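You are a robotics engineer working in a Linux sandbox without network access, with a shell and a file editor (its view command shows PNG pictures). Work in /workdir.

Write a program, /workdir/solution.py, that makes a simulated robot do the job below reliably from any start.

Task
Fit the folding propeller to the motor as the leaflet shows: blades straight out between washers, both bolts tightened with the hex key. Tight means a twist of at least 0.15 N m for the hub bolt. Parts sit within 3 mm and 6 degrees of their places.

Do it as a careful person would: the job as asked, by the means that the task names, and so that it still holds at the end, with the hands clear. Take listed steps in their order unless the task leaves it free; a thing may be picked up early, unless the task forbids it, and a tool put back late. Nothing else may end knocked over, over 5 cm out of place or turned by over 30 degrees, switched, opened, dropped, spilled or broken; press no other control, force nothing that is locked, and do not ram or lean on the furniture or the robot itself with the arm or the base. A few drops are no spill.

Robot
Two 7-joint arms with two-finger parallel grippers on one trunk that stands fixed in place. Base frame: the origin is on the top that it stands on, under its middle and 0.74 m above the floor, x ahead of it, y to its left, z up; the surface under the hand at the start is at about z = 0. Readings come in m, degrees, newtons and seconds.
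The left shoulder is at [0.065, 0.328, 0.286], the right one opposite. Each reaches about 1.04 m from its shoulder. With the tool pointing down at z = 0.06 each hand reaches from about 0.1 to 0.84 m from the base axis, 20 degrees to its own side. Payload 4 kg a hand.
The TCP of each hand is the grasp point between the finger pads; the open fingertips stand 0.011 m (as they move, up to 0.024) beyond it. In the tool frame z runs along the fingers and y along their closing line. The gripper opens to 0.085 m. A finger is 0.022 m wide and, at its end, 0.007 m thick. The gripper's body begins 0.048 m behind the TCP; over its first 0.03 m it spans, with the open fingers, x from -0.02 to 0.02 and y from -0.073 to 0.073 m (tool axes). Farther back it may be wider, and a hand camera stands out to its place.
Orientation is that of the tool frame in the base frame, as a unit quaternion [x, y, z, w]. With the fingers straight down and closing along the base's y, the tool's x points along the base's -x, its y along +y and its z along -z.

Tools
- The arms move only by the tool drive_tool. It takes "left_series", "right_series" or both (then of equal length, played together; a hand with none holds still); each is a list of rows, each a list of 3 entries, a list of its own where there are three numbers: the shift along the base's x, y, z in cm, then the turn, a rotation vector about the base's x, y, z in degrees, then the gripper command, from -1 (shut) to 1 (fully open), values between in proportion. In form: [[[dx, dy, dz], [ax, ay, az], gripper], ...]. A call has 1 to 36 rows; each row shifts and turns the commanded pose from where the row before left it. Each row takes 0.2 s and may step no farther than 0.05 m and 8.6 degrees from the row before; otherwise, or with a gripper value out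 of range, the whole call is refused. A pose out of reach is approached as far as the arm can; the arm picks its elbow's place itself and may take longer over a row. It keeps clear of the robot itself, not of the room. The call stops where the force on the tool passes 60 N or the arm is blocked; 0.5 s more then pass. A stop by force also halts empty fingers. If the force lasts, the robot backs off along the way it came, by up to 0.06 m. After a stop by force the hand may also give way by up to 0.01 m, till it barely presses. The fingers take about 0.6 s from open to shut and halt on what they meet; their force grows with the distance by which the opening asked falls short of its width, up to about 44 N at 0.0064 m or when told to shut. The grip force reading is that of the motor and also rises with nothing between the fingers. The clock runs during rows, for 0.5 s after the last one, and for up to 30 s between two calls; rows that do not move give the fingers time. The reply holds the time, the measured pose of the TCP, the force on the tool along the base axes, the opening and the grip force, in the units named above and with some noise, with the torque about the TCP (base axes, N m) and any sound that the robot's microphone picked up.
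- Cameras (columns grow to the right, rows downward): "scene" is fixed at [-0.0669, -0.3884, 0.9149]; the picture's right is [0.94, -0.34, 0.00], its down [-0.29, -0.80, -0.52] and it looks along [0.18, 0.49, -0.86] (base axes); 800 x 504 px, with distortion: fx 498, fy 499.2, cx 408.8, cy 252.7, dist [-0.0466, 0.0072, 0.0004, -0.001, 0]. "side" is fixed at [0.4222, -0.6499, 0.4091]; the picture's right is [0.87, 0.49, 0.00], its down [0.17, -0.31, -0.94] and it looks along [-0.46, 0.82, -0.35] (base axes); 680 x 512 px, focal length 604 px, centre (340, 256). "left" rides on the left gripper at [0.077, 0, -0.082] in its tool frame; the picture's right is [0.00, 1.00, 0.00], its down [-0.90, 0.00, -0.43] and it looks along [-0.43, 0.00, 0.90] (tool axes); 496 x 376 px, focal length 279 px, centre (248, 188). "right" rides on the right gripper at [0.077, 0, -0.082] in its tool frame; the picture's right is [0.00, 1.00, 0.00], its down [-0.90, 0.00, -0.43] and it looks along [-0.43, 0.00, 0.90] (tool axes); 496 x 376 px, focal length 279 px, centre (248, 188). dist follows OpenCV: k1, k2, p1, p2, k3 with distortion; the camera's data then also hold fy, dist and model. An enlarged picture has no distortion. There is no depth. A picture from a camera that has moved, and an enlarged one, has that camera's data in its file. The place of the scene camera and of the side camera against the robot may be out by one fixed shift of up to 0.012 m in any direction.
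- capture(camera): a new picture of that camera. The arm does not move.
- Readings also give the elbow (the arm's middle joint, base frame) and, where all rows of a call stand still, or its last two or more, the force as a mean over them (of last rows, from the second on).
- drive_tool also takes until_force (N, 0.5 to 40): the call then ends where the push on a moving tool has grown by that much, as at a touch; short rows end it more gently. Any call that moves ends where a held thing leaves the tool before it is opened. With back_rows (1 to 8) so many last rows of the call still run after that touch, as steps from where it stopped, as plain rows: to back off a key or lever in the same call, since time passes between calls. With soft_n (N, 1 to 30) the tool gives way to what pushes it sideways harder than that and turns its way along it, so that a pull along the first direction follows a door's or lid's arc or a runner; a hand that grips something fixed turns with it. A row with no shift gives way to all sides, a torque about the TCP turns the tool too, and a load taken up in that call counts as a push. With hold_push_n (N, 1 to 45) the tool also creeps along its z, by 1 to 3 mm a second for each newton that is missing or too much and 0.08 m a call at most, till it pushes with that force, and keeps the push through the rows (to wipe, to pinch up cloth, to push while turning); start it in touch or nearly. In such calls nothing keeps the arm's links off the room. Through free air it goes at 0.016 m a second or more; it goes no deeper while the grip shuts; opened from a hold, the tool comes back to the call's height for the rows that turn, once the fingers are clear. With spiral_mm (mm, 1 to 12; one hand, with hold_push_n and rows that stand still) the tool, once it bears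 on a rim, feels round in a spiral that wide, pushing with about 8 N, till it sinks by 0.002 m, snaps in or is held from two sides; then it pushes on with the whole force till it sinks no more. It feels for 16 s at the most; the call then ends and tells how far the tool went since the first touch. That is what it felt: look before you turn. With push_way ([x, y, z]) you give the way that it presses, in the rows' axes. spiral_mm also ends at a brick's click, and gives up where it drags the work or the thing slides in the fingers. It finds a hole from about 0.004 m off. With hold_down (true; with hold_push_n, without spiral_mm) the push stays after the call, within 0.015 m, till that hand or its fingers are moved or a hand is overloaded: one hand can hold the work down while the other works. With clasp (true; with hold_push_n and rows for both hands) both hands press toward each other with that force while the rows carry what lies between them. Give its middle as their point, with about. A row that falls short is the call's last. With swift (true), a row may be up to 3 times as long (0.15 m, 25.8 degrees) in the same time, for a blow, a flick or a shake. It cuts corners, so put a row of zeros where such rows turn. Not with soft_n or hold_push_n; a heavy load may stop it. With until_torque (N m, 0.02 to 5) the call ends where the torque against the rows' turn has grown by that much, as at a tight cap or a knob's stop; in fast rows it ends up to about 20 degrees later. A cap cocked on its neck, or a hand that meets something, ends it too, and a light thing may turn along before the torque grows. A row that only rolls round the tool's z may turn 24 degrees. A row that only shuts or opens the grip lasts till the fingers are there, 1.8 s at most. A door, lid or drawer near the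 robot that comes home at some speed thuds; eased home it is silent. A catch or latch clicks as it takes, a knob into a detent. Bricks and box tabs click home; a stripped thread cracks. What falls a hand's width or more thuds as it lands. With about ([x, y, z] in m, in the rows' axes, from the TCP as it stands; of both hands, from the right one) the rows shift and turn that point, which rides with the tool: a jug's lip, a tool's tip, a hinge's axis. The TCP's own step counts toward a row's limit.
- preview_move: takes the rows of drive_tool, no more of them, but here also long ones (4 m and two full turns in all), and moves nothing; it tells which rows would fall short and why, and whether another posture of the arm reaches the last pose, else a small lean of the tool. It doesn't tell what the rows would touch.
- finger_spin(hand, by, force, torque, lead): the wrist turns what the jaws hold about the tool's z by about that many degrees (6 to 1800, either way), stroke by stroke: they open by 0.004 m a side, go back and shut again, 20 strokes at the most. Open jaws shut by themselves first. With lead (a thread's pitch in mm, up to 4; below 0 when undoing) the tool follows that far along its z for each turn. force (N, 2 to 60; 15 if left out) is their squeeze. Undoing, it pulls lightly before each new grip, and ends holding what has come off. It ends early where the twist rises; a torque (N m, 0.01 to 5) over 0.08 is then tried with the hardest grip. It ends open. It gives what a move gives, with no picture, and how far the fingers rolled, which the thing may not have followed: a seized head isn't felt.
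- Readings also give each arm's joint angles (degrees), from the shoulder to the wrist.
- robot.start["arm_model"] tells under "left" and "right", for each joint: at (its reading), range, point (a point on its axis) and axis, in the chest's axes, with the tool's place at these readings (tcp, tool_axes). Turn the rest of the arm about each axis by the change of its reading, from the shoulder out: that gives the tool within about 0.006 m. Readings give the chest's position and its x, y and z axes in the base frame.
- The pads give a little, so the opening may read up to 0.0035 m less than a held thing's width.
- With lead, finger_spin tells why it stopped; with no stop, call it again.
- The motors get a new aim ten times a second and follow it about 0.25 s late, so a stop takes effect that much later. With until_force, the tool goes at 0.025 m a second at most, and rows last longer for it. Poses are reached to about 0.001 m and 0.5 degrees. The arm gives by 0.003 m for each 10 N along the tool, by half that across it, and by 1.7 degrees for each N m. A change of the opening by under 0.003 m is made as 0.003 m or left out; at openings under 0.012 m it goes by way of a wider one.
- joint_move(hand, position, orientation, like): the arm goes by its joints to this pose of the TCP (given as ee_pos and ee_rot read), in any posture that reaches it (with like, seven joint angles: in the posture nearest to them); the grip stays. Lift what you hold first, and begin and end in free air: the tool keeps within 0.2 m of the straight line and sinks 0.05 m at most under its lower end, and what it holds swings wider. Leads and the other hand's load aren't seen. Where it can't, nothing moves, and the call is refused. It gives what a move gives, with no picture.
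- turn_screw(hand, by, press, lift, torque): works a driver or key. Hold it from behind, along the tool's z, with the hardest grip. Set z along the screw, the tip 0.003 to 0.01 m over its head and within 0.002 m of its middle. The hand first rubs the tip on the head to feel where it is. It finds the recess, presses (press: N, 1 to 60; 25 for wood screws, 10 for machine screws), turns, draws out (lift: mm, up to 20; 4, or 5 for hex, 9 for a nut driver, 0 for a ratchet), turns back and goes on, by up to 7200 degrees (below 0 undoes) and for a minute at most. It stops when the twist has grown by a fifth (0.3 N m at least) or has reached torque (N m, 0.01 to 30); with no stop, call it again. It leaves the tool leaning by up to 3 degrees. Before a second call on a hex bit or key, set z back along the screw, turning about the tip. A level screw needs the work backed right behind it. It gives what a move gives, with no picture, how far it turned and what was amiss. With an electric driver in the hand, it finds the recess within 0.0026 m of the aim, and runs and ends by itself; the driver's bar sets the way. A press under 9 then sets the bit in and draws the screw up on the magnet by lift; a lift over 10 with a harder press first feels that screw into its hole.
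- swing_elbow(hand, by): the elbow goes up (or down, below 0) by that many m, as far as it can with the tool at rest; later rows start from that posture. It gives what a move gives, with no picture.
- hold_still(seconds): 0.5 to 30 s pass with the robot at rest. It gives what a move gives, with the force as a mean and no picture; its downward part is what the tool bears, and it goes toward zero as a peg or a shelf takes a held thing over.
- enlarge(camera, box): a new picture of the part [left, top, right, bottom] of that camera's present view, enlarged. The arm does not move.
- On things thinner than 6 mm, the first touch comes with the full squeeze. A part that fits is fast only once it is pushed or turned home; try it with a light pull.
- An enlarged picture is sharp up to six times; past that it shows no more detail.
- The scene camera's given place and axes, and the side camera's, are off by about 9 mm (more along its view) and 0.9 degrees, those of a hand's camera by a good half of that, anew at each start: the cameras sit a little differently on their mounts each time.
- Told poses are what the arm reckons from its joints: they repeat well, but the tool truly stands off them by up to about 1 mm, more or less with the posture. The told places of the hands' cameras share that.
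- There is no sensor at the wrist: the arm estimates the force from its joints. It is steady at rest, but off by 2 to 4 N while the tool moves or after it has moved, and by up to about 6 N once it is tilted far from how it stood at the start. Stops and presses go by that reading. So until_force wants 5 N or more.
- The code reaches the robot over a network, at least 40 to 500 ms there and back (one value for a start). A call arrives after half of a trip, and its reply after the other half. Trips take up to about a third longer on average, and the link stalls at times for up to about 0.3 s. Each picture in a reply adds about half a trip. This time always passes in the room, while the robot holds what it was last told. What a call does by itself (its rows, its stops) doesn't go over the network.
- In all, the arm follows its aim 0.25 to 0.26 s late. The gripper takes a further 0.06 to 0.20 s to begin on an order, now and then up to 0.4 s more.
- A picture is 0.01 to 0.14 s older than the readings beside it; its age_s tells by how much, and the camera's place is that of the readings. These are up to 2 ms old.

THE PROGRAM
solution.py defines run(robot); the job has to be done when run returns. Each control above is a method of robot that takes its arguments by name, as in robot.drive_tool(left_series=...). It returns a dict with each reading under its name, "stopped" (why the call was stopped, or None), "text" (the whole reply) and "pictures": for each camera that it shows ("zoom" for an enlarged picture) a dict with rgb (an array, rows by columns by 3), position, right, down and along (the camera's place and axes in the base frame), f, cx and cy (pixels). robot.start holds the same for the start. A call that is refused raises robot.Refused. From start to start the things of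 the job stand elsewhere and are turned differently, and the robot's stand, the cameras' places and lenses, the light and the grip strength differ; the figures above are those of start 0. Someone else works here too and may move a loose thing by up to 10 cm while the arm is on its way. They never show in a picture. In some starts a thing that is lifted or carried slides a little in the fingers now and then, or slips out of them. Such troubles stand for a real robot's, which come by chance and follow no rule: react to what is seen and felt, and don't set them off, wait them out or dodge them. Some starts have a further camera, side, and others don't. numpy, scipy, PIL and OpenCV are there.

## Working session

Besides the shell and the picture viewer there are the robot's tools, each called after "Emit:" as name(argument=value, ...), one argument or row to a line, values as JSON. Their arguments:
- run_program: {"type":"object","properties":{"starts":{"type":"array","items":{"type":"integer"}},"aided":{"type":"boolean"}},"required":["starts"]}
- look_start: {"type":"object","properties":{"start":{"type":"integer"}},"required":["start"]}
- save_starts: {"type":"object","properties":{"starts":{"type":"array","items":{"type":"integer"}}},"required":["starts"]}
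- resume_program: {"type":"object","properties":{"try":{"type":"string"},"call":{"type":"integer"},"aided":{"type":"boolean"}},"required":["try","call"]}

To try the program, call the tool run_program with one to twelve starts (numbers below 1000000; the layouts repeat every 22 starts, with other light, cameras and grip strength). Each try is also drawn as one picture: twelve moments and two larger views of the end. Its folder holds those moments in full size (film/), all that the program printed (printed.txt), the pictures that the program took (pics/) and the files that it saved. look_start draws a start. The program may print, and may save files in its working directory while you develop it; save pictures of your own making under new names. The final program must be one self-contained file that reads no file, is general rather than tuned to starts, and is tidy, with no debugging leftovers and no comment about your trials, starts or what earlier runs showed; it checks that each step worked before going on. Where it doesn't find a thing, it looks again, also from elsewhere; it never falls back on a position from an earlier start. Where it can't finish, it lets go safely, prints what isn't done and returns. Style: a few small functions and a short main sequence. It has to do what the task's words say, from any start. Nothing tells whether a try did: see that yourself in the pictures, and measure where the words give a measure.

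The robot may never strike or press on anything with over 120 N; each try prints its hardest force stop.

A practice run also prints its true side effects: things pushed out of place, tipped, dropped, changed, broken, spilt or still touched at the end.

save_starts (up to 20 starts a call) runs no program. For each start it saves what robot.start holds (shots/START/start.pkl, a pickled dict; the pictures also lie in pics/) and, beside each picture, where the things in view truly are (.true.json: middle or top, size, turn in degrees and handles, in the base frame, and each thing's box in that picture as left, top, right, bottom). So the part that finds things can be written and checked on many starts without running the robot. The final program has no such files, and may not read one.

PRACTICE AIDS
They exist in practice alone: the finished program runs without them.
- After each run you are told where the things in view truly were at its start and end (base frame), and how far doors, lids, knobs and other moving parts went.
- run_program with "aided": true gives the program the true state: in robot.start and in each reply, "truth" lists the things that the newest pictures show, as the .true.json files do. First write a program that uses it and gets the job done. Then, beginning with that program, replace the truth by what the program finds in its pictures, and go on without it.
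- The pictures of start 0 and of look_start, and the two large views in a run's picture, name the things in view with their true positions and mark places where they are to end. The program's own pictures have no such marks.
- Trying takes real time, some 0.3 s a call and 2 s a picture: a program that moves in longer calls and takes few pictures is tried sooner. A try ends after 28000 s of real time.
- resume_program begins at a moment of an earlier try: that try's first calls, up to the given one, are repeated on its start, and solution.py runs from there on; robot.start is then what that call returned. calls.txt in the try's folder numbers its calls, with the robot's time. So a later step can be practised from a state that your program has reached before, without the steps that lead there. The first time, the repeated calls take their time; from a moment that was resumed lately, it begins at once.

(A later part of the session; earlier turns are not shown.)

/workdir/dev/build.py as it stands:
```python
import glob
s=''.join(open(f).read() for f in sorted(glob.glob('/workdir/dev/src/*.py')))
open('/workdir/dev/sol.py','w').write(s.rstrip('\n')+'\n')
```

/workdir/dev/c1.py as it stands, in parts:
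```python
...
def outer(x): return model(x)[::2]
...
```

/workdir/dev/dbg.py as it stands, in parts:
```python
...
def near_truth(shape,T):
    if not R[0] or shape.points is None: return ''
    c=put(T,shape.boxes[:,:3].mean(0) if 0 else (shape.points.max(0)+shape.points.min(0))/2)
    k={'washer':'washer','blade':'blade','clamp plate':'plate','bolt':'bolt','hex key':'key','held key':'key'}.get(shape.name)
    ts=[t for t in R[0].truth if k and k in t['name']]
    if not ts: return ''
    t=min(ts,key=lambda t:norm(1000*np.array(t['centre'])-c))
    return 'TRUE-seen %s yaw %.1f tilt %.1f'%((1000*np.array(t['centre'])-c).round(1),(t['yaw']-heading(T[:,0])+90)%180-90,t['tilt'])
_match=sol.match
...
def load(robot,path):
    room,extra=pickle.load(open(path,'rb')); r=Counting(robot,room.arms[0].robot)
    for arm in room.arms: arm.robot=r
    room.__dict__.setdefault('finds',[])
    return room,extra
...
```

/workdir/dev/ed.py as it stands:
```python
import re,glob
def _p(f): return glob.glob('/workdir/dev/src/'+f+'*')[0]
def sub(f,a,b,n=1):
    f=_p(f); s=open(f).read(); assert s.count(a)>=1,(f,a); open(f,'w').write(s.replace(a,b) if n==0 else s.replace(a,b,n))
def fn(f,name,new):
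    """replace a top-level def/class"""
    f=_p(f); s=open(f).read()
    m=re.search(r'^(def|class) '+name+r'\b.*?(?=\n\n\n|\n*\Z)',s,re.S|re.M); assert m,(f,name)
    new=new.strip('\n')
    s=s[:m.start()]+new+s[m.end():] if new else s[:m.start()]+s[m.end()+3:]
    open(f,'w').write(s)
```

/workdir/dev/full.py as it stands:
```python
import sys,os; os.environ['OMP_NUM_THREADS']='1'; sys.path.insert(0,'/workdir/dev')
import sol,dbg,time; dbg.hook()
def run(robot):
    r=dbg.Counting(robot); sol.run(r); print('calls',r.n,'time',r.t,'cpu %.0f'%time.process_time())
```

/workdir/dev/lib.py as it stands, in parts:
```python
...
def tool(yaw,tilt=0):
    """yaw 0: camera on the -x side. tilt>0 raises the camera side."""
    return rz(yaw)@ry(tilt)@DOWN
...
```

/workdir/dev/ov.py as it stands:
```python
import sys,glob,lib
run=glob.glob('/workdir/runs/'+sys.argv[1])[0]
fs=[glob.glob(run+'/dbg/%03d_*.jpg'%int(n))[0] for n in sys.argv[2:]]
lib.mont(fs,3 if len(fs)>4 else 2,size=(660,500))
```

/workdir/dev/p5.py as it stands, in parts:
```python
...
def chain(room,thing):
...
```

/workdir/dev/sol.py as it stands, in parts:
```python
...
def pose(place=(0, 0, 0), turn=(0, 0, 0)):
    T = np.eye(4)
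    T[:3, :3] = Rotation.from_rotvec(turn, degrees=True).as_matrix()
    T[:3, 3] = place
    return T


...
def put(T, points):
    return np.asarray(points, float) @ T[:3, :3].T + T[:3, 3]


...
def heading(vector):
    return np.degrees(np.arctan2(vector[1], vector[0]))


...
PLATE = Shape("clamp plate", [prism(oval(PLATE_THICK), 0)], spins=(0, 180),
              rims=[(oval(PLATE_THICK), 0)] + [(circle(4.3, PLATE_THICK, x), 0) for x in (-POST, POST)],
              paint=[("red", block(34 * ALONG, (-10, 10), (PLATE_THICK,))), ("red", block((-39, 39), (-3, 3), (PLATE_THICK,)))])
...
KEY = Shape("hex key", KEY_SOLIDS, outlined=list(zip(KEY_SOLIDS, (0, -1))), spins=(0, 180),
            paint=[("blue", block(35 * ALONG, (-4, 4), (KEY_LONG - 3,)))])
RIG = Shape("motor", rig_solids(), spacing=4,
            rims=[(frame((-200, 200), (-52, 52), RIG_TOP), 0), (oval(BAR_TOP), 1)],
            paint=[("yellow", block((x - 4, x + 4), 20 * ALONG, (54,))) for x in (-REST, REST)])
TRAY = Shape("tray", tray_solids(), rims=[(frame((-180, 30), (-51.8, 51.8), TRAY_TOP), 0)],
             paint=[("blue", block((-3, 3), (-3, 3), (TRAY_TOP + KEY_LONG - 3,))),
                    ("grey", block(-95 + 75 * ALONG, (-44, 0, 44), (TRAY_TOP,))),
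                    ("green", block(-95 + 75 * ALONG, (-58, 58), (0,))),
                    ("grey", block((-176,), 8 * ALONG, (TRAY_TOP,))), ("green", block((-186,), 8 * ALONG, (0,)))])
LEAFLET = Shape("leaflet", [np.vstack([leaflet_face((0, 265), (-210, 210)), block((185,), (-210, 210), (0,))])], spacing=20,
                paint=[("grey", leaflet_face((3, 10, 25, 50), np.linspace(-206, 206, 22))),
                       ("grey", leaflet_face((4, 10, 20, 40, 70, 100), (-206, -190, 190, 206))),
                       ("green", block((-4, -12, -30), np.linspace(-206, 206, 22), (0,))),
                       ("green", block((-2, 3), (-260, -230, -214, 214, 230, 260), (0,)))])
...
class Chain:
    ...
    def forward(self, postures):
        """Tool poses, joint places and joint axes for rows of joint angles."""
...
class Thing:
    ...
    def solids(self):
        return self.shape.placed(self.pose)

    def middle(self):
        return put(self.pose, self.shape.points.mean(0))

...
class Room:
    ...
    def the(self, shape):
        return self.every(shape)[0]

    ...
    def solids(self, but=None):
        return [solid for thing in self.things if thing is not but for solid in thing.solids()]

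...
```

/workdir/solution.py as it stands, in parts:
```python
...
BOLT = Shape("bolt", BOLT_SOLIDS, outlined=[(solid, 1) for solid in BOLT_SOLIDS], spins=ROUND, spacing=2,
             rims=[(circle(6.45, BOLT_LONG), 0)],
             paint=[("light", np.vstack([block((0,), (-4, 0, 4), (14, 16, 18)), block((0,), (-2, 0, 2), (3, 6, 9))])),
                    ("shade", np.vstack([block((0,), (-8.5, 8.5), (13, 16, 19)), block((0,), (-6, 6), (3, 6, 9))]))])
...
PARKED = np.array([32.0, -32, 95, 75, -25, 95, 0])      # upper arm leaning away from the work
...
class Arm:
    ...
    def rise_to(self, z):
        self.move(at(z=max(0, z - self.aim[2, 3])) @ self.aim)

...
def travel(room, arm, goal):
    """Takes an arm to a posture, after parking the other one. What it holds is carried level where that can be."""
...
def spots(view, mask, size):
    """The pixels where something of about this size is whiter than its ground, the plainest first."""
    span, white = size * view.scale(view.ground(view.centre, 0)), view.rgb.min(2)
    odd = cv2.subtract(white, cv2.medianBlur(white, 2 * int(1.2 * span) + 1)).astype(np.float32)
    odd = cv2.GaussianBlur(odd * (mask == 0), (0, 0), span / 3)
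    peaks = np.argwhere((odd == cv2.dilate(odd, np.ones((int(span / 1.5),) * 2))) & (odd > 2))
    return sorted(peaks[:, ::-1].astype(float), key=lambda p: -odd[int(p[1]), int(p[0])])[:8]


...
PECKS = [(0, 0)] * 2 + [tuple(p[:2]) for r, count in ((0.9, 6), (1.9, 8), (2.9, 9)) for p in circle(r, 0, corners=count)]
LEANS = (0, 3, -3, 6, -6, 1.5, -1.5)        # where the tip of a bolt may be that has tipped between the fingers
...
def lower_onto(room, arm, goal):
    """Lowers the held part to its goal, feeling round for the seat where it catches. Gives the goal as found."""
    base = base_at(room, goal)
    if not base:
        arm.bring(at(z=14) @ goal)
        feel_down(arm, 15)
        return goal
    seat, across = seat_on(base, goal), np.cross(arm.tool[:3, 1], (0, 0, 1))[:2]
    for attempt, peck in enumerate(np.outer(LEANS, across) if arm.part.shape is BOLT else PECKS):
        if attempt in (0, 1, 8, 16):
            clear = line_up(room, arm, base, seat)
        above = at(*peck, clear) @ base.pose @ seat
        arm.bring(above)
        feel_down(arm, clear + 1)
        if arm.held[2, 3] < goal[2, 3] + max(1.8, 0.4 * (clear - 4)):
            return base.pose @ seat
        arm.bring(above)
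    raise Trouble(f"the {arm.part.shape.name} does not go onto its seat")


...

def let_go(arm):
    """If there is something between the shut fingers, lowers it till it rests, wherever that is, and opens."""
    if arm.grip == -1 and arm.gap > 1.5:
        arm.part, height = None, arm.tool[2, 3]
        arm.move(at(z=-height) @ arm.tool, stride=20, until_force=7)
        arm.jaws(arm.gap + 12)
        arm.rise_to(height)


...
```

```bash
cd /workdir; for s in 35 38; do echo == $s; grep -n "DROP\| set \| pick " runs/069_start$s/trace.txt | tail -3 | cut -c1-150; done; echo; python3 dev/dr.py '069_start25' | cut -c1-700; grep -h "DROP" runs/069*/trace.txt | awk '{$1="";print}' | tr '\n' ';' | sed 's/\. / /g; s/  */ /g' | cut -c1-2500
```

```text
== 35
445:[749]  set l m-1.9 t25 yaw-15 at [ 145. -277.   68.]
457:[768]  pick hex key l m-10.3 t-25 yaw90 at [ 96. 100.   5.] w 18 30.0
462:[785] DROP hex key [ 144. -263.  104.] [ 11. -77.   0.]
== 38
147:[349]  pick washer l m-2.7 t45 yaw-15 at [198. 625.  15.] w 30 42.0
151:[358]  set l m-5.3 t45 yaw-0 at [145. 277.  68.]
154:[364] DROP washer [164. 300. 116.] [-4. -5.  0.]

== 069_start25

43 S1 p DROP F[103 -550 9]14° p 
88 S2 p DROP F[264 -169 1]0° p 
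186 S5 p DROP F[288 -390 1]0° p DROP F[241 -350 1]0° p !pick F[277 -398 1]0° p !pick F[280 -400 1]0° p 
295 S6 p !pick(the washer has moved) p 
325 S7 p DROP F[74 -165 9]7° p 
389 S8 p DROP F[274 -392 6]75° p DROP F[271 60 6]90° p p 
507 S9 p !set_down(the bolt does not go onto its seat) !travel(the right arm finds no free way) F[142 -625 19]127°(off 3 true 37°) p !pick(the bolt has moved) p !set_down F[150 -625 19]74°(off 3 true 75°) p DROP F[-42 -750 6]74°(off 7 true 180°) p !set_down F[172 -675 6]75° p p 
846 S10 p DROP F[348 -496 27]180° 
893 S3 
893 S10 drag F[349 -500 27]180° drag F[350 -507 27]180° drag F[350 -501 27]180° drag F[309 -545 27]180° p !pick F[309 -545 27]180° p DROP F[373 -595 27]180° p DROP F[379 -700 10]89° p DROP F[99 -599 8]87°(off 8 true 90°) drag F[96 -590 8]87°(off 10 true 91°) drag F[103 -596 14]90° p p 
1439 S3
calls 1448 time 3443.4 cpu 429
 DROP washer [ 110 -562 82.] [37 59 0.]; DROP washer [ 165 -239 99.] [0 0 0.]; DROP washer [ 182 -310 134.] [-25 56 -0.]; DROP washer [ 208 -328 102.] [-3 2 0.]; DROP clamp plate [ 68 -162 78.] [ 18 -31 0.]; DROP bolt [ 219 -413 122.] [ 2 29 0.]; DROP bolt [256 55 67.] [36 48 -0.]; DROP bolt [ 145 -622 82.] [-24 -2 0.]; DROP hex key [ 158 -265 110.] [ -7 -77 -0.]; DROP hex key [ 363 -565 202.] [35 -7 0.]; DROP hex key [ 364 -707 71.] [55 9 -0.]; DROP hex key [ 194 -601 49.] [0 0 0.]; DROP washer [167 286 112.] [0 0 0.]; DROP washer [153 285 105.] [0 0 0.]; DROP washer [284 321 60.] [ 23 -53 0.]; DROP blade [264 522 126.] [ 11 -97 0.]; DROP blade [175 278 109.] [-6 -1 0.]; DROP blade [156 216 110.] [0 0 0.]; DROP blade [325 -32 63.] [ 7 26 0.]; DROP washer [132 -8 109.] [17 18 0.]; DROP bolt [ 161 -235 71.] [ 44 -33 -0.]; DROP bolt [ 173 -252 63.] [ 3 -6 -0.]; DROP hex key [215 -19 77.] [ 2 22 0.]; DROP hex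 key [220 -28 75.] [ -9 -70 -0.]; DROP washer [201 53 76.] [ 12 -69 0.]; DROP washer [ 154 -240 99.] [0 0 0.]; DROP washer [ 175 -244 120.] [-37 -49 0.]; DROP washer [ 196 -110 100.] [-1 -4 0.]; DROP clamp plate [ 237 -133 81.] [-18 -31 0.]; DROP bolt [171 49 74.] [-10 27 -0.]; DROP bolt [189 229 64.] [-20 57 0.]; DROP bolt [178 -9 78.] [ 8 -79 0.]; DROP bolt [134 -7 75.] [ 1 24 -0.]; DROP hex key [ 144 -263 104.] [ 11 -77 0.]; DROP washer [156 287 113.] [0 0 0.]; DROP washer [143 286 106.] [0 0 0.]; DROP blade [225 -76 110.] [-35 -46 0.]; DROP washer [164 300 116.] [-4 -5 0.];
```

```bash
cd /workdir; awk -F'[][]' '$2>=507 && $2<=600' runs/069_start25/trace.txt | sed 's/  */ /g' | cut -c1-170 | head -50; echo; grep -n -i "refus" runs/070_start61/calls.txt | head; head -c 600 runs/070_start61/calls.txt
```

```text
[507] #112 look_again bolt q0.98 n122 [ 0.3 -0.4 0.2 -0. 0. -0. ] TRUE-seen [-0.9 -1. 0.2] yaw 30.0 tilt 0.0
[507] STEP 19 fit a bolt 9 t 1088 cpu 99
[507] pick bolt r m-14.5 t-40 yaw-15 at [ 175. -629. 12.] w 13 23
[513] #113 stray bolt 0.65 f952 [ 174. -627. 12.] slant 90 head 165 TRUE-seen [ 0.1 -0.3 0.5] yaw -3.3 tilt 90.0
[516] feel False short 0.2 F [-1. 1. -4.] 
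[518] gap 13.3
[518] set r m-6.0 t50 yaw-150 at [ 145. -626. 6.]
[518] no level route
[522] REFUSED joint_move it found no way there; nothing moved
[522] no level route
[525] REFUSED joint_move it found no way there; nothing moved
[536] aside 20
[538] #114 line_up bores q1.00 n60 [-0.3 -0.6 0. -0. 0. -0. ] 
[539] #115 check_hold bolt q0.62 n86 [-1.7 1.8 -0. 0. -0. -0. ] TRUE-seen [ 1.6 1.1 -0.8] yaw 4.0 tilt 6.0
[541] feel True short 8.2 F [ 1. 4. -1.] z 13.7
[542] aside 20
[544] #116 line_up bores q1.00 n60 [ 0.4 0.6 0. -0. 0. -0. ] 
[545] #117 check_hold bolt q0.69 n88 [-0. 0.1 -0. -0. 0. -0. ] TRUE-seen [ 1. 0.6 -1.2] yaw 3.8 tilt 6.0
[547] feel True short 8.5 F [ 0. 3. -1.] z 14.0
[550] feel True short 8.4 F [-1. 3. -1.] z 13.9
[553] feel True short 8.3 F [ 0. 4. -0.] z 13.8
[556] feel True short 8.3 F [ 0. 4. -1.] z 13.8
[559] feel True short 8.3 F [-1. 5. -1.] z 13.8
[562] feel True short 8.0 F [-0. 4. -2.] z 13.6
[564] !! in set_down : the bolt does not go onto its seat
[564] set r m-14.5 t-40 yaw-15 at [ 174. -627. 13.]
[564] no level route
[564] !! in travel : the right arm finds no free way
[567] search bolt [ 146. -626. 79.]
[573] #118 small_things bolt q0.69 n54 [-1.9 -1.1 -0. 0. -0. -0.8] TRUE-seen [-2. 1.7 3. ] yaw 35.8 tilt 37.0
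[573] #119 small_things bolt q0.87 n55 [ 1.2 -2.4 -0. 0. 0. -2.3] TRUE-seen [ -5. -47. 3.] yaw 37.3 tilt 37.0
[573] #120 stray bolt 0.66 f360 [ 151. -626. 11.] slant 90 head 174 TRUE-seen [0. 0.3 6.5] yaw 40.8 tilt 37.0
[573] #121 stray bolt 0.53 f360 [ 186. -450. 11.] slant 74 head 4 TRUE-seen [ -54.3 -175.9 4.3] yaw 30.5 tilt 37.0
[573] #122 stray bolt 0.50 f360 [ 125. -450. 11.] slant 75 head 173 TRUE-seen [ 26. -175.9 4.2] yaw 42.0 tilt 37.0
[574] #123 stray bolt 0.67 f1355 [ 151. -626. 27.] slant 127 head 175 TRUE-seen [-2.2 0.5 -2.6] yaw 38.1 tilt 37.0
[574] found [ 142. -625. 19.] slant 127 TRUE-seen [-2.2 0.5 -2.6] yaw 38.1 tilt 37.0
[574] inspect
[579] #124 look_down_on clamp plate q0.92 n239 [ 0.3 -0.7 -0.1 -0. -0. 0. ] TRUE-seen [-1. -0.6 0.5] yaw -0.0 tilt 0.0
[581] #125 look_down_on blade q0.93 n226 [ 0.4 0.1 -0.1 -0. 0. -0. ] TRUE-seen [-1.6 1.2 0.7] yaw -0.1 tilt 0.0
[583] #126 look_down_on blade q0.94 n228 [-0.2 -0.8 -0.1 0. -0. 0.1] TRUE-seen [-1.5 -0.8 0.8] yaw -0.0 tilt 0.0
[583] inspected [1, 2, 3, 4, 5, 6, 7, 8, 10]
[583] STEP 20 fit a bolt 9 t 1314 cpu 186
[583] pick bolt r m-4.1 t-12 yaw-5 at [ 151. -626. 27.] w 13 23.0
[590] #127 stray bolt 0.65 f1069 [ 158. -625. 16.] slant 74 head -180 TRUE-seen [-7.2 0.5 -0.3] yaw 34.7 tilt 37.0
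[590] !! in pick : the bolt has moved
[590] inspect
[596] #128 look_down_on clamp plate q0.82 n238 [-0.2 -0.1 -0.1 -0. 0. 0.1] TRUE-seen [-0.7 -0.5 0.5] yaw -0.1 tilt 0.0
[598] #129 look_down_on blade q0.93 n227 [ 0.1 -0. -0. -0. 0. 0. ] TRUE-seen [-1.6 1.2 0.8] yaw -0.1 tilt 0.0
[600] #130 look_down_on blade q0.94 n228 [-0. 0.4 -0.1 0. -0. 0.1] TRUE-seen [-1.6 -1.2 0.9] yaw -0.1 tilt 0.0
[600] inspected [1, 2, 3, 4, 5, 6, 7, 8, 10]

1 2.2 s drive_tool
2 4.8 s drive_tool
3 4.9 s capture
4 6.0 s drive_tool
5 7.2 s hold_still
6 7.3 s enlarge
7 7.8 s capture
8 9.1 s drive_tool
9 10.2 s hold_still
10 10.3 s enlarge
11 11.7 s drive_tool
12 12.8 s hold_still
13 12.9 s enlarge
14 14.4 s drive_tool
15 16.9 s joint_move
16 19.3 s joint_move
17 21.7 s joint_move
18 24.2 s joint_move
19 26.5 s joint_move
20 26.6 s capture
21 30.9 s joint_move
22 34.8 s joint_move
23 38.9 s joint_move
24 42.8 s joint_move
25 42.9 s capture
26 44.1 s drive_tool
27 46.7 s joint_move
28 49.2 s joint_move
29 51.8 s joint_move
30 54.3 s joint_move
31 57.9 
```

```bash
cd /workdir; ls runs/069_start25/dbg | grep -E "^11[3-7]" ; python3 dev/ov.py 069_start25 113 115 117 118
```

```text
113_bolt.jpg
113_bolt.pkl
114_bores.jpg
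114_bores.pkl
115_bolt.jpg
115_bolt.pkl
116_bores.jpg
116_bores.pkl
117_bolt.jpg
117_bolt.pkl
```

View /tmp/a.png

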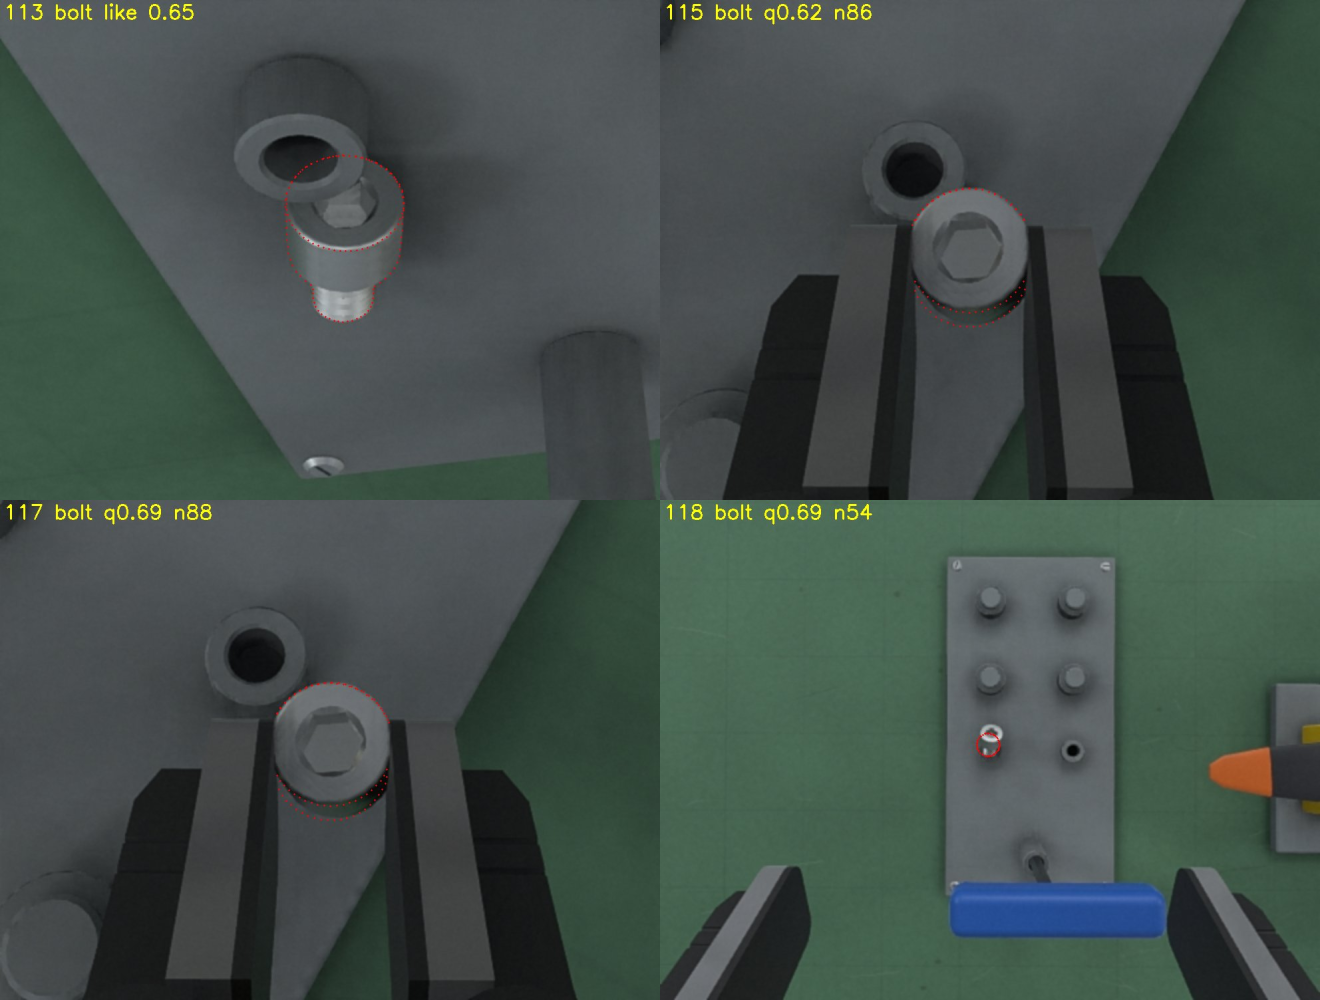

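```bash
cd /workdir/dev; cat > e_tmp.py <<'EOF'
from ed import *
sub('h','''    for attempt, peck in enumerate(np.outer(LEANS, across) if arm.part.shape is BOLT else PECKS):
''','''    for attempt, peck in enumerate([*np.outer(LEANS, across), *PECKS[8:16]] if arm.part.shape is BOLT else PECKS):
''')
sub('g','''cv2.medianBlur(white, 2 * int(1.2 * span) + 1)''','''cv2.medianBlur(white, min(2 * int(1.2 * span) + 1, 255))''')
sub('j','''        let_go(arm)
    for arm in room.arms:
        if arm.busy:
            travel(room, arm, PARKED)
''','''        let_go(arm)
    for arm in room.arms:
        try:
            if arm.busy:
                travel(room, arm, PARKED)
        except Trouble:
            arm.rise_to(300)
''')
EOF
python3 e_tmp.py && python3 build.py && cd .. && cp dev/full.py solution.py
```

```text
(no output)
```

Emit:
run_program(
  starts=[17,5,46,47,53,57],
  aided=true,
)

```text
start 17: the program crashed; ended at 2662 s after 1400 calls; force stops 4, the hardest at 84 N; side effects: fp key is still touched; picture: runs/071_start17/film.png
truly, at the start (base frame, m): propeller blade middle [0.076, 0.54, 0.007], turned -19.0 degrees; nylon washer middle [0.055, -0.075, 0.016], turned -90.0 degrees; nylon washer middle [0.102, -0.075, 0.016], turned -90.0 degrees; propeller blade middle [0.119, 0.742, 0.007], turned 127.0 degrees; nylon washer middle [0.055, -0.125, 0.016], turned -90.0 degrees; nylon washer middle [0.102, -0.125, 0.016], turned -90.0 degrees; clamp plate middle [0.208, 0.027, 0.004], turned -138.0 degrees; hub bolt middle [0.145, -0.075, 0.015], turned -90.0 degrees; hub bolt middle [0.145, -0.125, 0.015], turned -90.0 degrees; t-handle hex key middle [0.205, -0.1, 0.066], turned -90.0 degrees; washer carton middle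 [0.545, 0.755, 0.035], turned -86.0 degrees; leaflet middle [0.374, 0.343, 0.133], turned -74.0 degrees
truly, at the end (base frame, m): propeller blade middle [0.154, 0.113, 0.061], turned -90.0 degrees; nylon washer middle [0.155, 0.277, 0.053], turned -75.0 degrees; nylon washer middle [0.155, 0.223, 0.053], turned -105.0 degrees; propeller blade middle [0.155, 0.386, 0.061], turned 90.0 degrees; nylon washer middle [0.155, 0.277, 0.065], turned 113.0 degrees; nylon washer middle [0.155, 0.223, 0.065], turned 101.0 degrees; clamp plate middle [0.155, 0.25, 0.07], turned 90.0 degrees; hub bolt middle [0.155, 0.223, 0.072], turned 16.0 degrees; hub bolt middle [0.155, 0.277, 0.072], turned 9.0 degrees; t-handle hex key middle [0.155, 0.224, 0.14], turned -24.0 degrees; leaflet middle [0.414, 0.287, 0.133], turned -84.0 degrees
ile "/workdir/dev/sol.py", line 674, in drive
    return self.call("drive_tool", path, **{f"{self.side}_series": rows}, **options)
           ~~~~~~~~~^^^^^^^^^^^^^^^^^^^^^^^^^^^^^^^^^^^^^^^^^^^^^^^^^^^^^^^^^^^^^^^^
  File "/workdir/dev/sol.py", line 654, in call
    reply = getattr(self.robot, control)(**arguments)
  File "/workdir/dev/dbg.py", line 101, in g
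    if s.n>CAP[0]: raise SystemError('dev cap')
                   ^^^^^^^^^^^^^^^^^^^^^^^^^^^^
SystemError: dev cap

During handling of the above exception, another exception occurred:

Traceback (most recent call last):
  File "solution.py", line 4, in run
    r=dbg.Counting(robot); sol.run(r); print('calls',r.n,'time',r.t,'cpu %.0f'%time.process_time())
                           ~~~~~~~^^^
  File "/workdir/dev/sol.py", line 2057, in run
    work(room)
    ~~~~^^^^^^
  File "/workdir/dev/sol.py", line 2016, in work
    steps[0].work(room, steps[0])
    ~~~~~~~~~~~~~^^^^^^^^^^^^^^^^
  File "/workdir/dev/dbg.py", line 47, in g
    try: r=f(*a,**k)
           ~^^^^^^^^
  File "/workdir/dev/sol.py", line 1958, in key_round
    set_down(room, home)
    ~~~~~~~~^^^^^^^^^^^^
  File "/workdir/dev/dbg.py", line 47, in g
    try: r=f(*a,**k)
           ~^^^^^^^^
  File "/workdir/dev/sol.py", line 1699, in set_down
    travel(room, arm, stop.posture)
    ~~~~~~^^^^^^^^^^^^^^^^^^^^^^^^^
  File "/workdir/dev/dbg.py", line 47, in g
    try: r=f(*a,**k)
           ~^^^^^^^^
  File "/workdir/dev/sol.py", line 1219, in travel
    if stopped := arm.swing(posture):
                  ~~~~~~~~~^^^^^^^^^
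  File "/workdir/dev/sol.py", line 691, in swing
    return self.call("joint_move", [T], hand=self.side, position=(T[:3, 3] / 1000).tolist(),
           ~~~~~~~~~^^^^^^^^^^^^^^^^^^^^^^^^^^^^^^^^^^^^^^^^^^^^^^^^^^^^^^^^^^^^^^^^^^^^^^^^
  File "/workdir/dev/sol.py", line 654, in call
    reply = getattr(self.robot, control)(**arguments)
  File "/workdir/dev/dbg.py", line 101, in g
    if s.n>CAP[0]: raise SystemError('dev cap')
                   ^^^^^^^^^^^^^^^^^^^^^^^^^^^^
SystemError: dev cap

start 5: the program ran to its end; ended at 1745 s after 894 calls; force stops 1, the hardest at 70 N; side effects: none; picture: runs/071_start5/film.png
truly, at the start (base frame, m): propeller blade middle [0.174, 0.548, 0.007], turned -1.0 degrees; nylon washer middle [0.055, -0.075, 0.016], turned -90.0 degrees; nylon washer middle [0.102, -0.075, 0.016], turned -90.0 degrees; propeller blade middle [0.173, 0.7, 0.007], turned 158.0 degrees; nylon washer middle [0.055, -0.125, 0.016], turned -90.0 degrees; nylon washer middle [0.102, -0.125, 0.016], turned -90.0 degrees; clamp plate middle [0.025, 0.141, 0.004], turned 59.0 degrees; hub bolt middle [0.145, -0.075, 0.015], turned -90.0 degrees; hub bolt middle [0.149, -0.107, 0.011], turned 100.0 degrees; t-handle hex key middle [0.205, -0.1, 0.066], turned -90.0 degrees; leaflet middle [0.315, 0.222, 0.133], turned -90.0 degrees; tape measure middle [0.52, -0.27, 0.033], turned -107.0 degrees
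truly, at the end (base frame, m): propeller blade middle [0.155, 0.387, 0.061], turned 90.0 degrees; nylon washer middle [0.155, 0.223, 0.053], turned -105.0 degrees; nylon washer middle [0.155, 0.277, 0.053], turned 155.0 degrees; propeller blade middle [0.156, 0.113, 0.061], turned -90.0 degrees; nylon washer middle [0.155, 0.223, 0.065], turned 101.0 degrees; nylon washer middle [0.155, 0.277, 0.065], turned 114.0 degrees; clamp plate middle [0.155, 0.25, 0.07], turned -90.0 degrees; hub bolt middle [0.155, 0.223, 0.072], turned -10.0 degrees; hub bolt middle [0.155, 0.277, 0.072], turned 6.0 degrees
Trying again: neither arm can bring a hex key to its place.
Trying again: neither arm can bring a hex key to its place.
Trying again: neither arm can bring a hex key to its place.
Trying again: the hex key has moved.
Trying again: neither arm can bring a hex key to its place.
calls 894 time 1745.2 cpu 149

start 46: the program ran to its end; ended at 1597 s after 763 calls; force stops 0; side effects: none; picture: runs/071_start46/film.png
truly, at the start (base frame, m): propeller blade middle [0.226, 0.511, 0.007], turned -34.0 degrees; nylon washer middle [0.055, -0.075, 0.016], turned -90.0 degrees; nylon washer middle [0.122, -0.071, 0.012], turned -87.0 degrees; propeller blade middle [0.135, 0.707, 0.007], turned 24.0 degrees; nylon washer middle [0.055, -0.125, 0.016], turned -90.0 degrees; nylon washer middle [0.102, -0.125, 0.016], turned -90.0 degrees; clamp plate middle [0.032, 0.178, 0.004], turned 147.0 degrees; hub bolt middle [0.168, -0.077, 0.012], turned 68.0 degrees; hub bolt middle [0.145, -0.125, 0.015], turned -90.0 degrees; leaflet middle [0.39, 0.186, 0.133], turned -94.0 degrees; t-handle hex key middle [0.205, -0.1, 0.066], turned -90.0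 degrees; washer carton middle [0.545, 0.755, 0.035], turned -86.0 degrees
truly, at the end (base frame, m): propeller blade middle [0.154, 0.114, 0.061], turned -90.0 degrees; nylon washer middle [0.155, 0.223, 0.053], turned -105.0 degrees; nylon washer middle [0.155, 0.277, 0.065], turned -72.0 degrees; propeller blade middle [0.155, 0.387, 0.061], turned 90.0 degrees; nylon washer middle [0.155, 0.223, 0.065], turned 105.0 degrees; nylon washer middle [0.155, 0.277, 0.053], turned 119.0 degrees; clamp plate middle [0.155, 0.25, 0.07], turned 90.0 degrees; hub bolt middle [0.155, 0.277, 0.072], turned -51.0 degrees; hub bolt middle [0.155, 0.223, 0.072], turned -10.0 degrees
Trying again: the washer has moved.
calls 763 time 1596.6 cpu 91

start 47: the program ran to its end; ended at 1761 s after 857 calls; force stops 0; side effects: none; picture: runs/071_start47/film.png
truly, at the start (base frame, m): propeller blade middle [0.262, 0.03, 0.007], turned -13.0 degrees; nylon washer middle [0.055, -0.575, 0.016], turned -90.0 degrees; nylon washer middle [0.102, -0.575, 0.016], turned -90.0 degrees; propeller blade middle [0.245, 0.218, 0.007], turned 47.0 degrees; nylon washer middle [0.055, -0.625, 0.016], turned -90.0 degrees; nylon washer middle [0.102, -0.625, 0.016], turned -90.0 degrees; clamp plate middle [0.056, -0.119, 0.004], turned -58.0 degrees; hub bolt middle [0.145, -0.575, 0.015], turned -90.0 degrees; hub bolt middle [0.164, -0.625, 0.012], turned -15.0 degrees; t-handle hex key middle [0.205, -0.6, 0.066], turned -90.0 degrees; leaflet middle [0.431, -0.37, 0.133], turned -78.0 degrees
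truly, at the end (base frame, m): propeller blade middle [0.155, -0.387, 0.061], turned -90.0 degrees; nylon washer middle [0.155, -0.223, 0.053], turned 60.0 degrees; nylon washer middle [0.155, -0.277, 0.053], turned 42.0 degrees; propeller blade middle [0.155, -0.114, 0.061], turned 90.0 degrees; nylon washer middle [0.155, -0.224, 0.065], turned 88.0 degrees; nylon washer middle [0.154, -0.277, 0.065], turned -83.0 degrees; clamp plate middle [0.155, -0.25, 0.07], turned 90.0 degrees; hub bolt middle [0.155, -0.223, 0.072], turned 18.0 degrees; hub bolt middle [0.155, -0.277, 0.072], turned -72.0 degrees; t-handle hex key middle [0.206, -0.6, 0.066], turned -90.0 degrees
calls 857 time 1761.1 cpu 101

start 53: the program ran to its end; ended at 1243 s after 499 calls; force stops 0; side effects: none; picture: runs/071_start53/film.png
truly, at the start (base frame, m): propeller blade middle [0.175, -0.471, 0.007], turned -169.0 degrees; nylon washer middle [0.295, 0.125, 0.016], turned 90.0 degrees; nylon washer middle [0.248, 0.125, 0.016], turned 90.0 degrees; propeller blade middle [0.183, -0.648, 0.007], turned 167.0 degrees; nylon washer middle [0.295, 0.175, 0.016], turned 90.0 degrees; nylon washer middle [0.248, 0.175, 0.016], turned 90.0 degrees; clamp plate middle [0.324, -0.004, 0.004], turned -25.0 degrees; hub bolt middle [0.205, 0.125, 0.015], turned 90.0 degrees; hub bolt middle [0.205, 0.175, 0.015], turned 90.0 degrees; t-handle hex key middle [0.145, 0.15, 0.066], turned 90.0 degrees
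truly, at the end (base frame, m): propeller blade middle [0.195, -0.063, 0.061], turned 90.0 degrees; nylon washer middle [0.195, -0.227, 0.053], turned -165.0 degrees; nylon washer middle [0.195, -0.172, 0.053], turned -177.0 degrees; propeller blade middle [0.194, -0.337, 0.061], turned -91.0 degrees; nylon washer middle [0.195, -0.227, 0.065], turned -138.0 degrees; nylon washer middle [0.195, -0.173, 0.065], turned -75.0 degrees; clamp plate middle [0.195, -0.2, 0.07], turned 90.0 degrees; hub bolt middle [0.195, -0.173, 0.072], turned -114.0 degrees; hub bolt middle [0.195, -0.227, 0.072], turned -137.0 degrees
Trying again: the right arm finds no free way.
calls 499 time 1242.5 cpu 49

start 57: the program ran to its end; ended at 1526 s after 729 calls; force stops 0; side effects: none; picture: runs/071_start57/film.png
truly, at the start (base frame, m): propeller blade middle [0.19, -0.524, 0.007], turned 154.0 degrees; nylon washer middle [0.245, 0.075, 0.016], turned 90.0 degrees; nylon washer middle [0.198, 0.075, 0.016], turned 90.0 degrees; propeller blade middle [0.212, -0.679, 0.007], turned -160.0 degrees; nylon washer middle [0.245, 0.125, 0.016], turned 90.0 degrees; nylon washer middle [0.198, 0.125, 0.016], turned 90.0 degrees; clamp plate middle [0.265, -0.094, 0.004], turned -36.0 degrees; hub bolt middle [0.134, 0.076, 0.012], turned 143.0 degrees; hub bolt middle [0.138, 0.115, 0.012], turned 156.0 degrees
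truly, at the end (base frame, m): propeller blade middle [0.145, -0.386, 0.061], turned -90.0 degrees; nylon washer middle [0.145, -0.223, 0.053], turned -57.0 degrees; nylon washer middle [0.145, -0.277, 0.053], turned 120.0 degrees; propeller blade middle [0.146, -0.114, 0.061], turned 90.0 degrees; nylon washer middle [0.145, -0.223, 0.065], turned 24.0 degrees; nylon washer middle [0.145, -0.277, 0.065], turned 133.0 degrees; clamp plate middle [0.145, -0.25, 0.07], turned -90.0 degrees; hub bolt middle [0.145, -0.277, 0.072], turned 61.0 degrees; hub bolt middle [0.145, -0.223, 0.072], turned 65.0 degrees
Trying again: the bolt has moved.
calls 729 time 1525.8 cpu 60
```

```bash
cd /workdir; python3 dev/dr.py '071_start17' '071_start5' | cut -c1-600; grep -h "STOPPED\|REFUSED" runs/071_start17/trace.txt runs/071_start5/trace.txt | cut -c1-220
```

```text
== 071_start17

188 S7 p !travel(the left arm was stopped on its wa) p !travel(the left arm was stopped on its wa) p !pick(the hand met something above the c) drag !travel(the left arm was stopped on its wa) drag F[253 45 4]0° p 
280 S8 p !travel(the right arm finds no free way) p 
359 S10 p F F p T !key_round F[155 223 80]0° 
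649 S8 
649 S10 p F F F p F F F p F p !key_round F[154 223 80]0°(off 6 true 0°) 
1034 S8 
1034 S10 p F F F !set_down F[363 -152 17]82° p !set_down F[197 -90 14]90° p p !pick F[354 -65 8]87° p !pick(the hand met something above the h) p !pick(the hand met something above the h) p !travel(the left arm was stopped on its wa) p p
SystemError: dev cap
== 071_start5

250 S9 p !travel(the left arm was stopped on its wa) p p 
367 S10 p !pick F[207 -102 100]2° p !pick F[207 -102 100]0° p !pick F[206 -100 100]2° p p !pick F[208 -100 100]0° p F T p !pick F[207 -100 98]7°(off 6 true 2°) !fit_part(neither arm can bring a hex key to) !fit_part(neither arm can bring a hex key to) !fit_part(neither arm can bring a hex key to) p !pick(the hex key has moved) p T !fit_part(neither arm can bring a hex key to) p
calls 894 time 1745.2 cpu 149
[197] STOPPED joint_move stopped (left hand): the force on the tool passed its limit at 84 N (the readings are from after the stop); the commanded pose is now the measured one
[198] STOPPED joint_move stopped (left hand): the force on the tool passed its limit at 70 N (the readings are from after the stop); the commanded pose is now the measured one
[218] STOPPED joint_move stopped (left hand): the force on the tool passed its limit at 70 N (the readings are from after the stop); the commanded pose is now the measured one
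[281] REFUSED joint_move it found no way there; nothing moved
[292] REFUSED joint_move it found no way there; nothing moved
[293] REFUSED joint_move it found no way there; nothing moved
[294] REFUSED joint_move it found no way there; nothing moved
[295] REFUSED joint_move it found no way there; nothing moved
[1328] STOPPED joint_move stopped (left hand): the force on the tool passed its limit at 60 N (the readings are from after the stop); the commanded pose is now the measured one
[238] REFUSED joint_move it found no way there; nothing moved
[269] REFUSED joint_move it found no way there; nothing moved
[288] STOPPED joint_move stopped (left hand): the force on the tool passed its limit at 70 N (the readings are from after the stop); the commanded pose is now the measured one
[375] STOPPED drive_tool stopped in row 4 (right hand): the held thing left the tool; the commanded pose is now the measured one
[413] STOPPED drive_tool stopped in row 5 (left hand): the held thing left the tool; the commanded pose is now the measured one
[454] STOPPED drive_tool stopped in row 5 (right hand): the held thing left the tool; the commanded pose is now the measured one
[524] STOPPED drive_tool stopped in row 5 (right hand): the held thing left the tool; the commanded pose is now the measured one
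[662] STOPPED drive_tool stopped in row 5 (left hand): the held thing left the tool; the commanded pose is now the measured one
```

```bash
cd /workdir; cat > dev/tw.sh <<'EOF'
#!/bin/bash
# tw.sh FOLDER from to [max lines]
awk -F'[][]' -v a=$2 -v b=$3 '$2>=a && $2<=b' /workdir/runs/$1/trace.txt | sed 's/  */ /g; s/\[ /[/g; s/-\?0\. /0 /g; s/\. / /g; s/TRUE-seen/T-s/' | cut -c1-150 | head -${4:-40}
EOF
chmod +x dev/tw.sh; dev/tw.sh 071_start17 186 222; sed -n '186,200p;214,219p' runs/071_start17/calls.txt | tr '\n' ';'; echo; dev/tw.sh 071_start5 268 290; grep -h things runs/071_start17/trace.txt | tail -1 | cut -c1-400; ls runs/071_start17 | head -5
```

```text
[188] #33 look_again washer q1.00 n127 [-0.1 0.1 0.3 0 0 0 ] T-s [0.7 0 0 ] yaw 23.0 tilt 0.0
[188] STEP 6 fit a clamp plate 7 t 373 cpu 27
[188] pick clamp plate l m-5.8 t45 yaw42 at [208 25 -0.] w 34 46
[197] STOPPED joint_move stopped (left hand): the force on the tool passed its limit at 84 N (the readings are from after the stop); the commanded pos
[197] !! in travel : the left arm was stopped on its way: stopped (left hand): the force on the tool passed its limit at 84 N (the readings are from a
[197] STEP 7 fit a clamp plate 7 t 392 cpu 28
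[197] pick clamp plate l m-6.3 t45 yaw42 at [208 25 -0.] w 34 46
[198] STOPPED joint_move stopped (left hand): the force on the tool passed its limit at 70 N (the readings are from after the stop); the commanded pos
[198] !! in travel : the left arm was stopped on its way: stopped (left hand): the force on the tool passed its limit at 70 N (the readings are from a
[198] STEP 8 fit a clamp plate 7 t 394 cpu 28
[198] pick clamp plate r m-7.2 t45 yaw42 at [208 25 -0.] w 34 46
[207] #34 look_again clamp plate q0.83 n230 [0.2 1.8 -0.1 0 0 -0.7] T-s [-0.1 -0.1 0.1] yaw 0.4 tilt 0.0
[209] feel True short 3.5 F [-1 -2 1.] 
[210] !! in pick : the hand met something above the clamp plate
[210] STEP 9 fit a clamp plate 7 t 420 cpu 29
[210] drag clamp plate left [208 27 4.] [60 0 0.] tilt 20
[218] STOPPED joint_move stopped (left hand): the force on the tool passed its limit at 70 N (the readings are from after the stop); the commanded pos
[218] !! in travel : the left arm was stopped on its way: stopped (left hand): the force on the tool passed its limit at 70 N (the readings are from a
[221] STEP 10 fit a clamp plate 7 t 450 cpu 35
[221] drag clamp plate right [208 27 4.] [55 23 0.] tilt 0
186 372.1 s drive_tool;187 373.2 s drive_tool;188 373.3 s enlarge;189 375.3 s joint_move;190 376.8 s joint_move;191 379.1 s joint_move;192 381.4 s joint_move;193 383.6 s joint_move;194 386.5 s joint_move;195 388.7 s joint_move;196 390.8 s joint_move;197 392.5 s joint_move;198 394.0 s joint_move;199 396.4 s joint_move;200 398.4 s joint_move;214 436.3 s joint_move;215 439.2 s joint_move;216 441.9 s joint_move;217 444.6 s joint_move;218 447.3 s joint_move;219 448.4 s drive_tool;
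[268] gap 12.7
[268] set l m-7.5 t35 yaw25 at [180 -239 6.]
[269] REFUSED joint_move it found no way there; nothing moved
[280] feel False short 0.1 F [-1 -1 2.] z 5.7
[284] #51 stray bolt 0.88 f1106 [182 -246 3.] slant 75 head 25 T-s [-1.5 -0.2 0.2] yaw 74.6 tilt 74.0
[284] inspect
[288] STOPPED joint_move stopped (left hand): the force on the tool passed its limit at 70 N (the readings are from after the stop); the commanded pos
[288] !! in travel : the left arm was stopped on its way: stopped (left hand): the force on the tool passed its limit at 70 N (the readings are from a
[1027]    #130 small_things bolt q0.99 n70 [1.  0.6 0.  0.  0.  0.3] TRUE-seen [ 0.6 -0.2 -5.7] yaw -73.4 tilt 0.0
calls.txt
dbg
film
film.png
pics
```

```bash
cd /workdir; cat dev/res.sh; cat > dev/o27.py <<'EOF'
import sys; sys.path.insert(0,'/workdir/dev')
import sol,dbg,pickle
from sol import *
room,_=pickle.load(open(sys.argv[1],'rb'))
for a in room.arms: print(a.side,'joints',a.joints.round(),'tool',a.tool[:3,3].round(),'z',a.tool[:3,2].round(2),'x',a.tool[:3,0].round(2),'gap',round(a.gap),'F',a.force.round(), 'elbow',a.chain.forward(a.joints[None])[1][0,3].round(),'wrist',a.chain.forward(a.joints[None])[1][0,5].round())
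for t in room.things:
    if t.shape in (LEAFLET,RIG,TRAY,PLATE,KEY): print(t.shape.name,t.pose[:3,3].round(),'yaw %.1f'%heading(t.pose[:,0]),'mid',t.middle().round())
L=room.the(LEAFLET); print(put(L.pose,L.shape.solids[0]).round())
EOF
python3 dev/o27.py runs/071_start17/state_7.pkl; python3 dev/o27.py runs/071_start17/state_8.pkl | head -2; ls runs/071_start17/film
```

```text
#!/bin/bash
# res.sh folder step
cat > /workdir/solution.py <<EOT
import sys,os; os.environ['OMP_NUM_THREADS']='1'; sys.path.insert(0,'/workdir/dev')
import sol,dbg,time; dbg.hook()
def run(robot):
    dbg.resume(robot,'$1',$2)
EOT
grep "STEP $2" /workdir/runs/$1/trace.txt
left joints [  8.  17. -10. 107. -23.  56.  86.] tool [404. 111. 226.] z [-0.07 -0.37 -0.93] x [ 0.01 -0.93  0.37] gap 47 F [ 2. -1.  3.] elbow [182. 318. 688.] wrist [426. 225. 513.]
right joints [ 32. -33.  93.  75. -23.  94.  -2.] tool [ 237. -659.  536.] z [ 0.79  0.28 -0.54] x [ 0.4  -0.91  0.12] gap 46 F [-1.  0. -0.] elbow [-126. -460.  641.] wrist [  -9. -745.  703.]
motor [154. 250.   0.] yaw -90.0 mid [155. 249.  21.]
tray [ 205. -101.   -0.] yaw -0.0 mid [ 130. -101.    6.]
hex key [ 204. -100.    5.] yaw -90.3 mid [ 204. -100.  100.]
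clamp plate [208.  25.  -0.] yaw -137.8 mid [208.  25.   4.]
leaflet [280. 318.   0.] yaw 16.0 mid [400. 355. 100.]
[[338. 116.   0.]
 [222. 520.   0.]
 [516. 167. 265.]
 [400. 571. 265.]
 [515. 167.   0.]
 [400. 571.   0.]]
left joints [  8.  17. -11. 107. -23.  55.  89.] tool [404. 105. 226.] z [-0.07 -0.37 -0.93] x [-0.07 -0.93  0.37] gap 47 F [1. 2. 2.] elbow [184. 318. 688.] wrist [426. 218. 513.]
right joints [ 32. -33.  93.  75. -23.  94.  -2.] tool [ 237. -659.  536.] z [ 0.79  0.28 -0.54] x [ 0.4  -0.91  0.12] gap 46 F [-1.  0. -0.] elbow [-126. -460.  641.] wrist [  -9. -745.  703.]
00_0s.png
01_58s.png
02_148s.png
03_243s.png
04_377s.png
05_581s.png
06_896s.png
07_1108s.png
08_1369s.png
09_1685s.png
10_2306s.png
11_2662s.png
```

View /workdir/runs/071_start17/film.png

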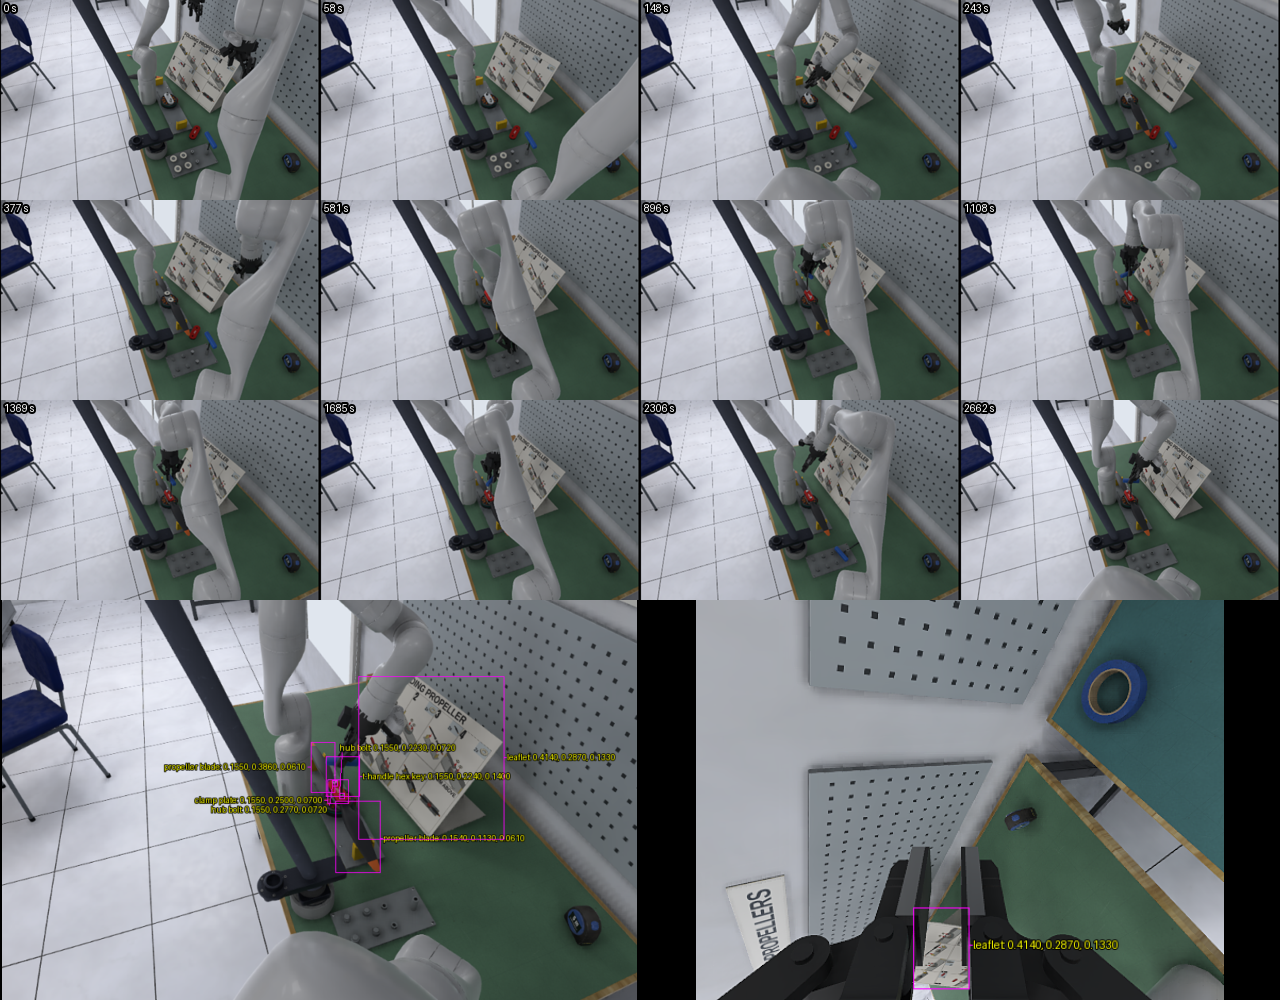

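```bash
cd /workdir; cat > solution.py <<'EOF'
import numpy as np, cv2
def run(robot):
    s=robot.start; print({k:v for k,v in s.items() if k.startswith('left') or k=='time'}); print(s['text'][-300:] if s['stopped'] else '')
    for c in ('scene','side','left'):
        try:
            r=robot.capture(camera=c); cv2.imwrite(c+'_now.png',r['pictures'][c]['rgb'][...,::-1])
            print(c,[(t['name'],t['centre'],round(t['yaw'])) for t in r.get('truth',[]) if t['name'] in('leaflet','clamp plate')])
        except robot.Refused as e: print(c,e)
EOF
```

```text
(no output)
```

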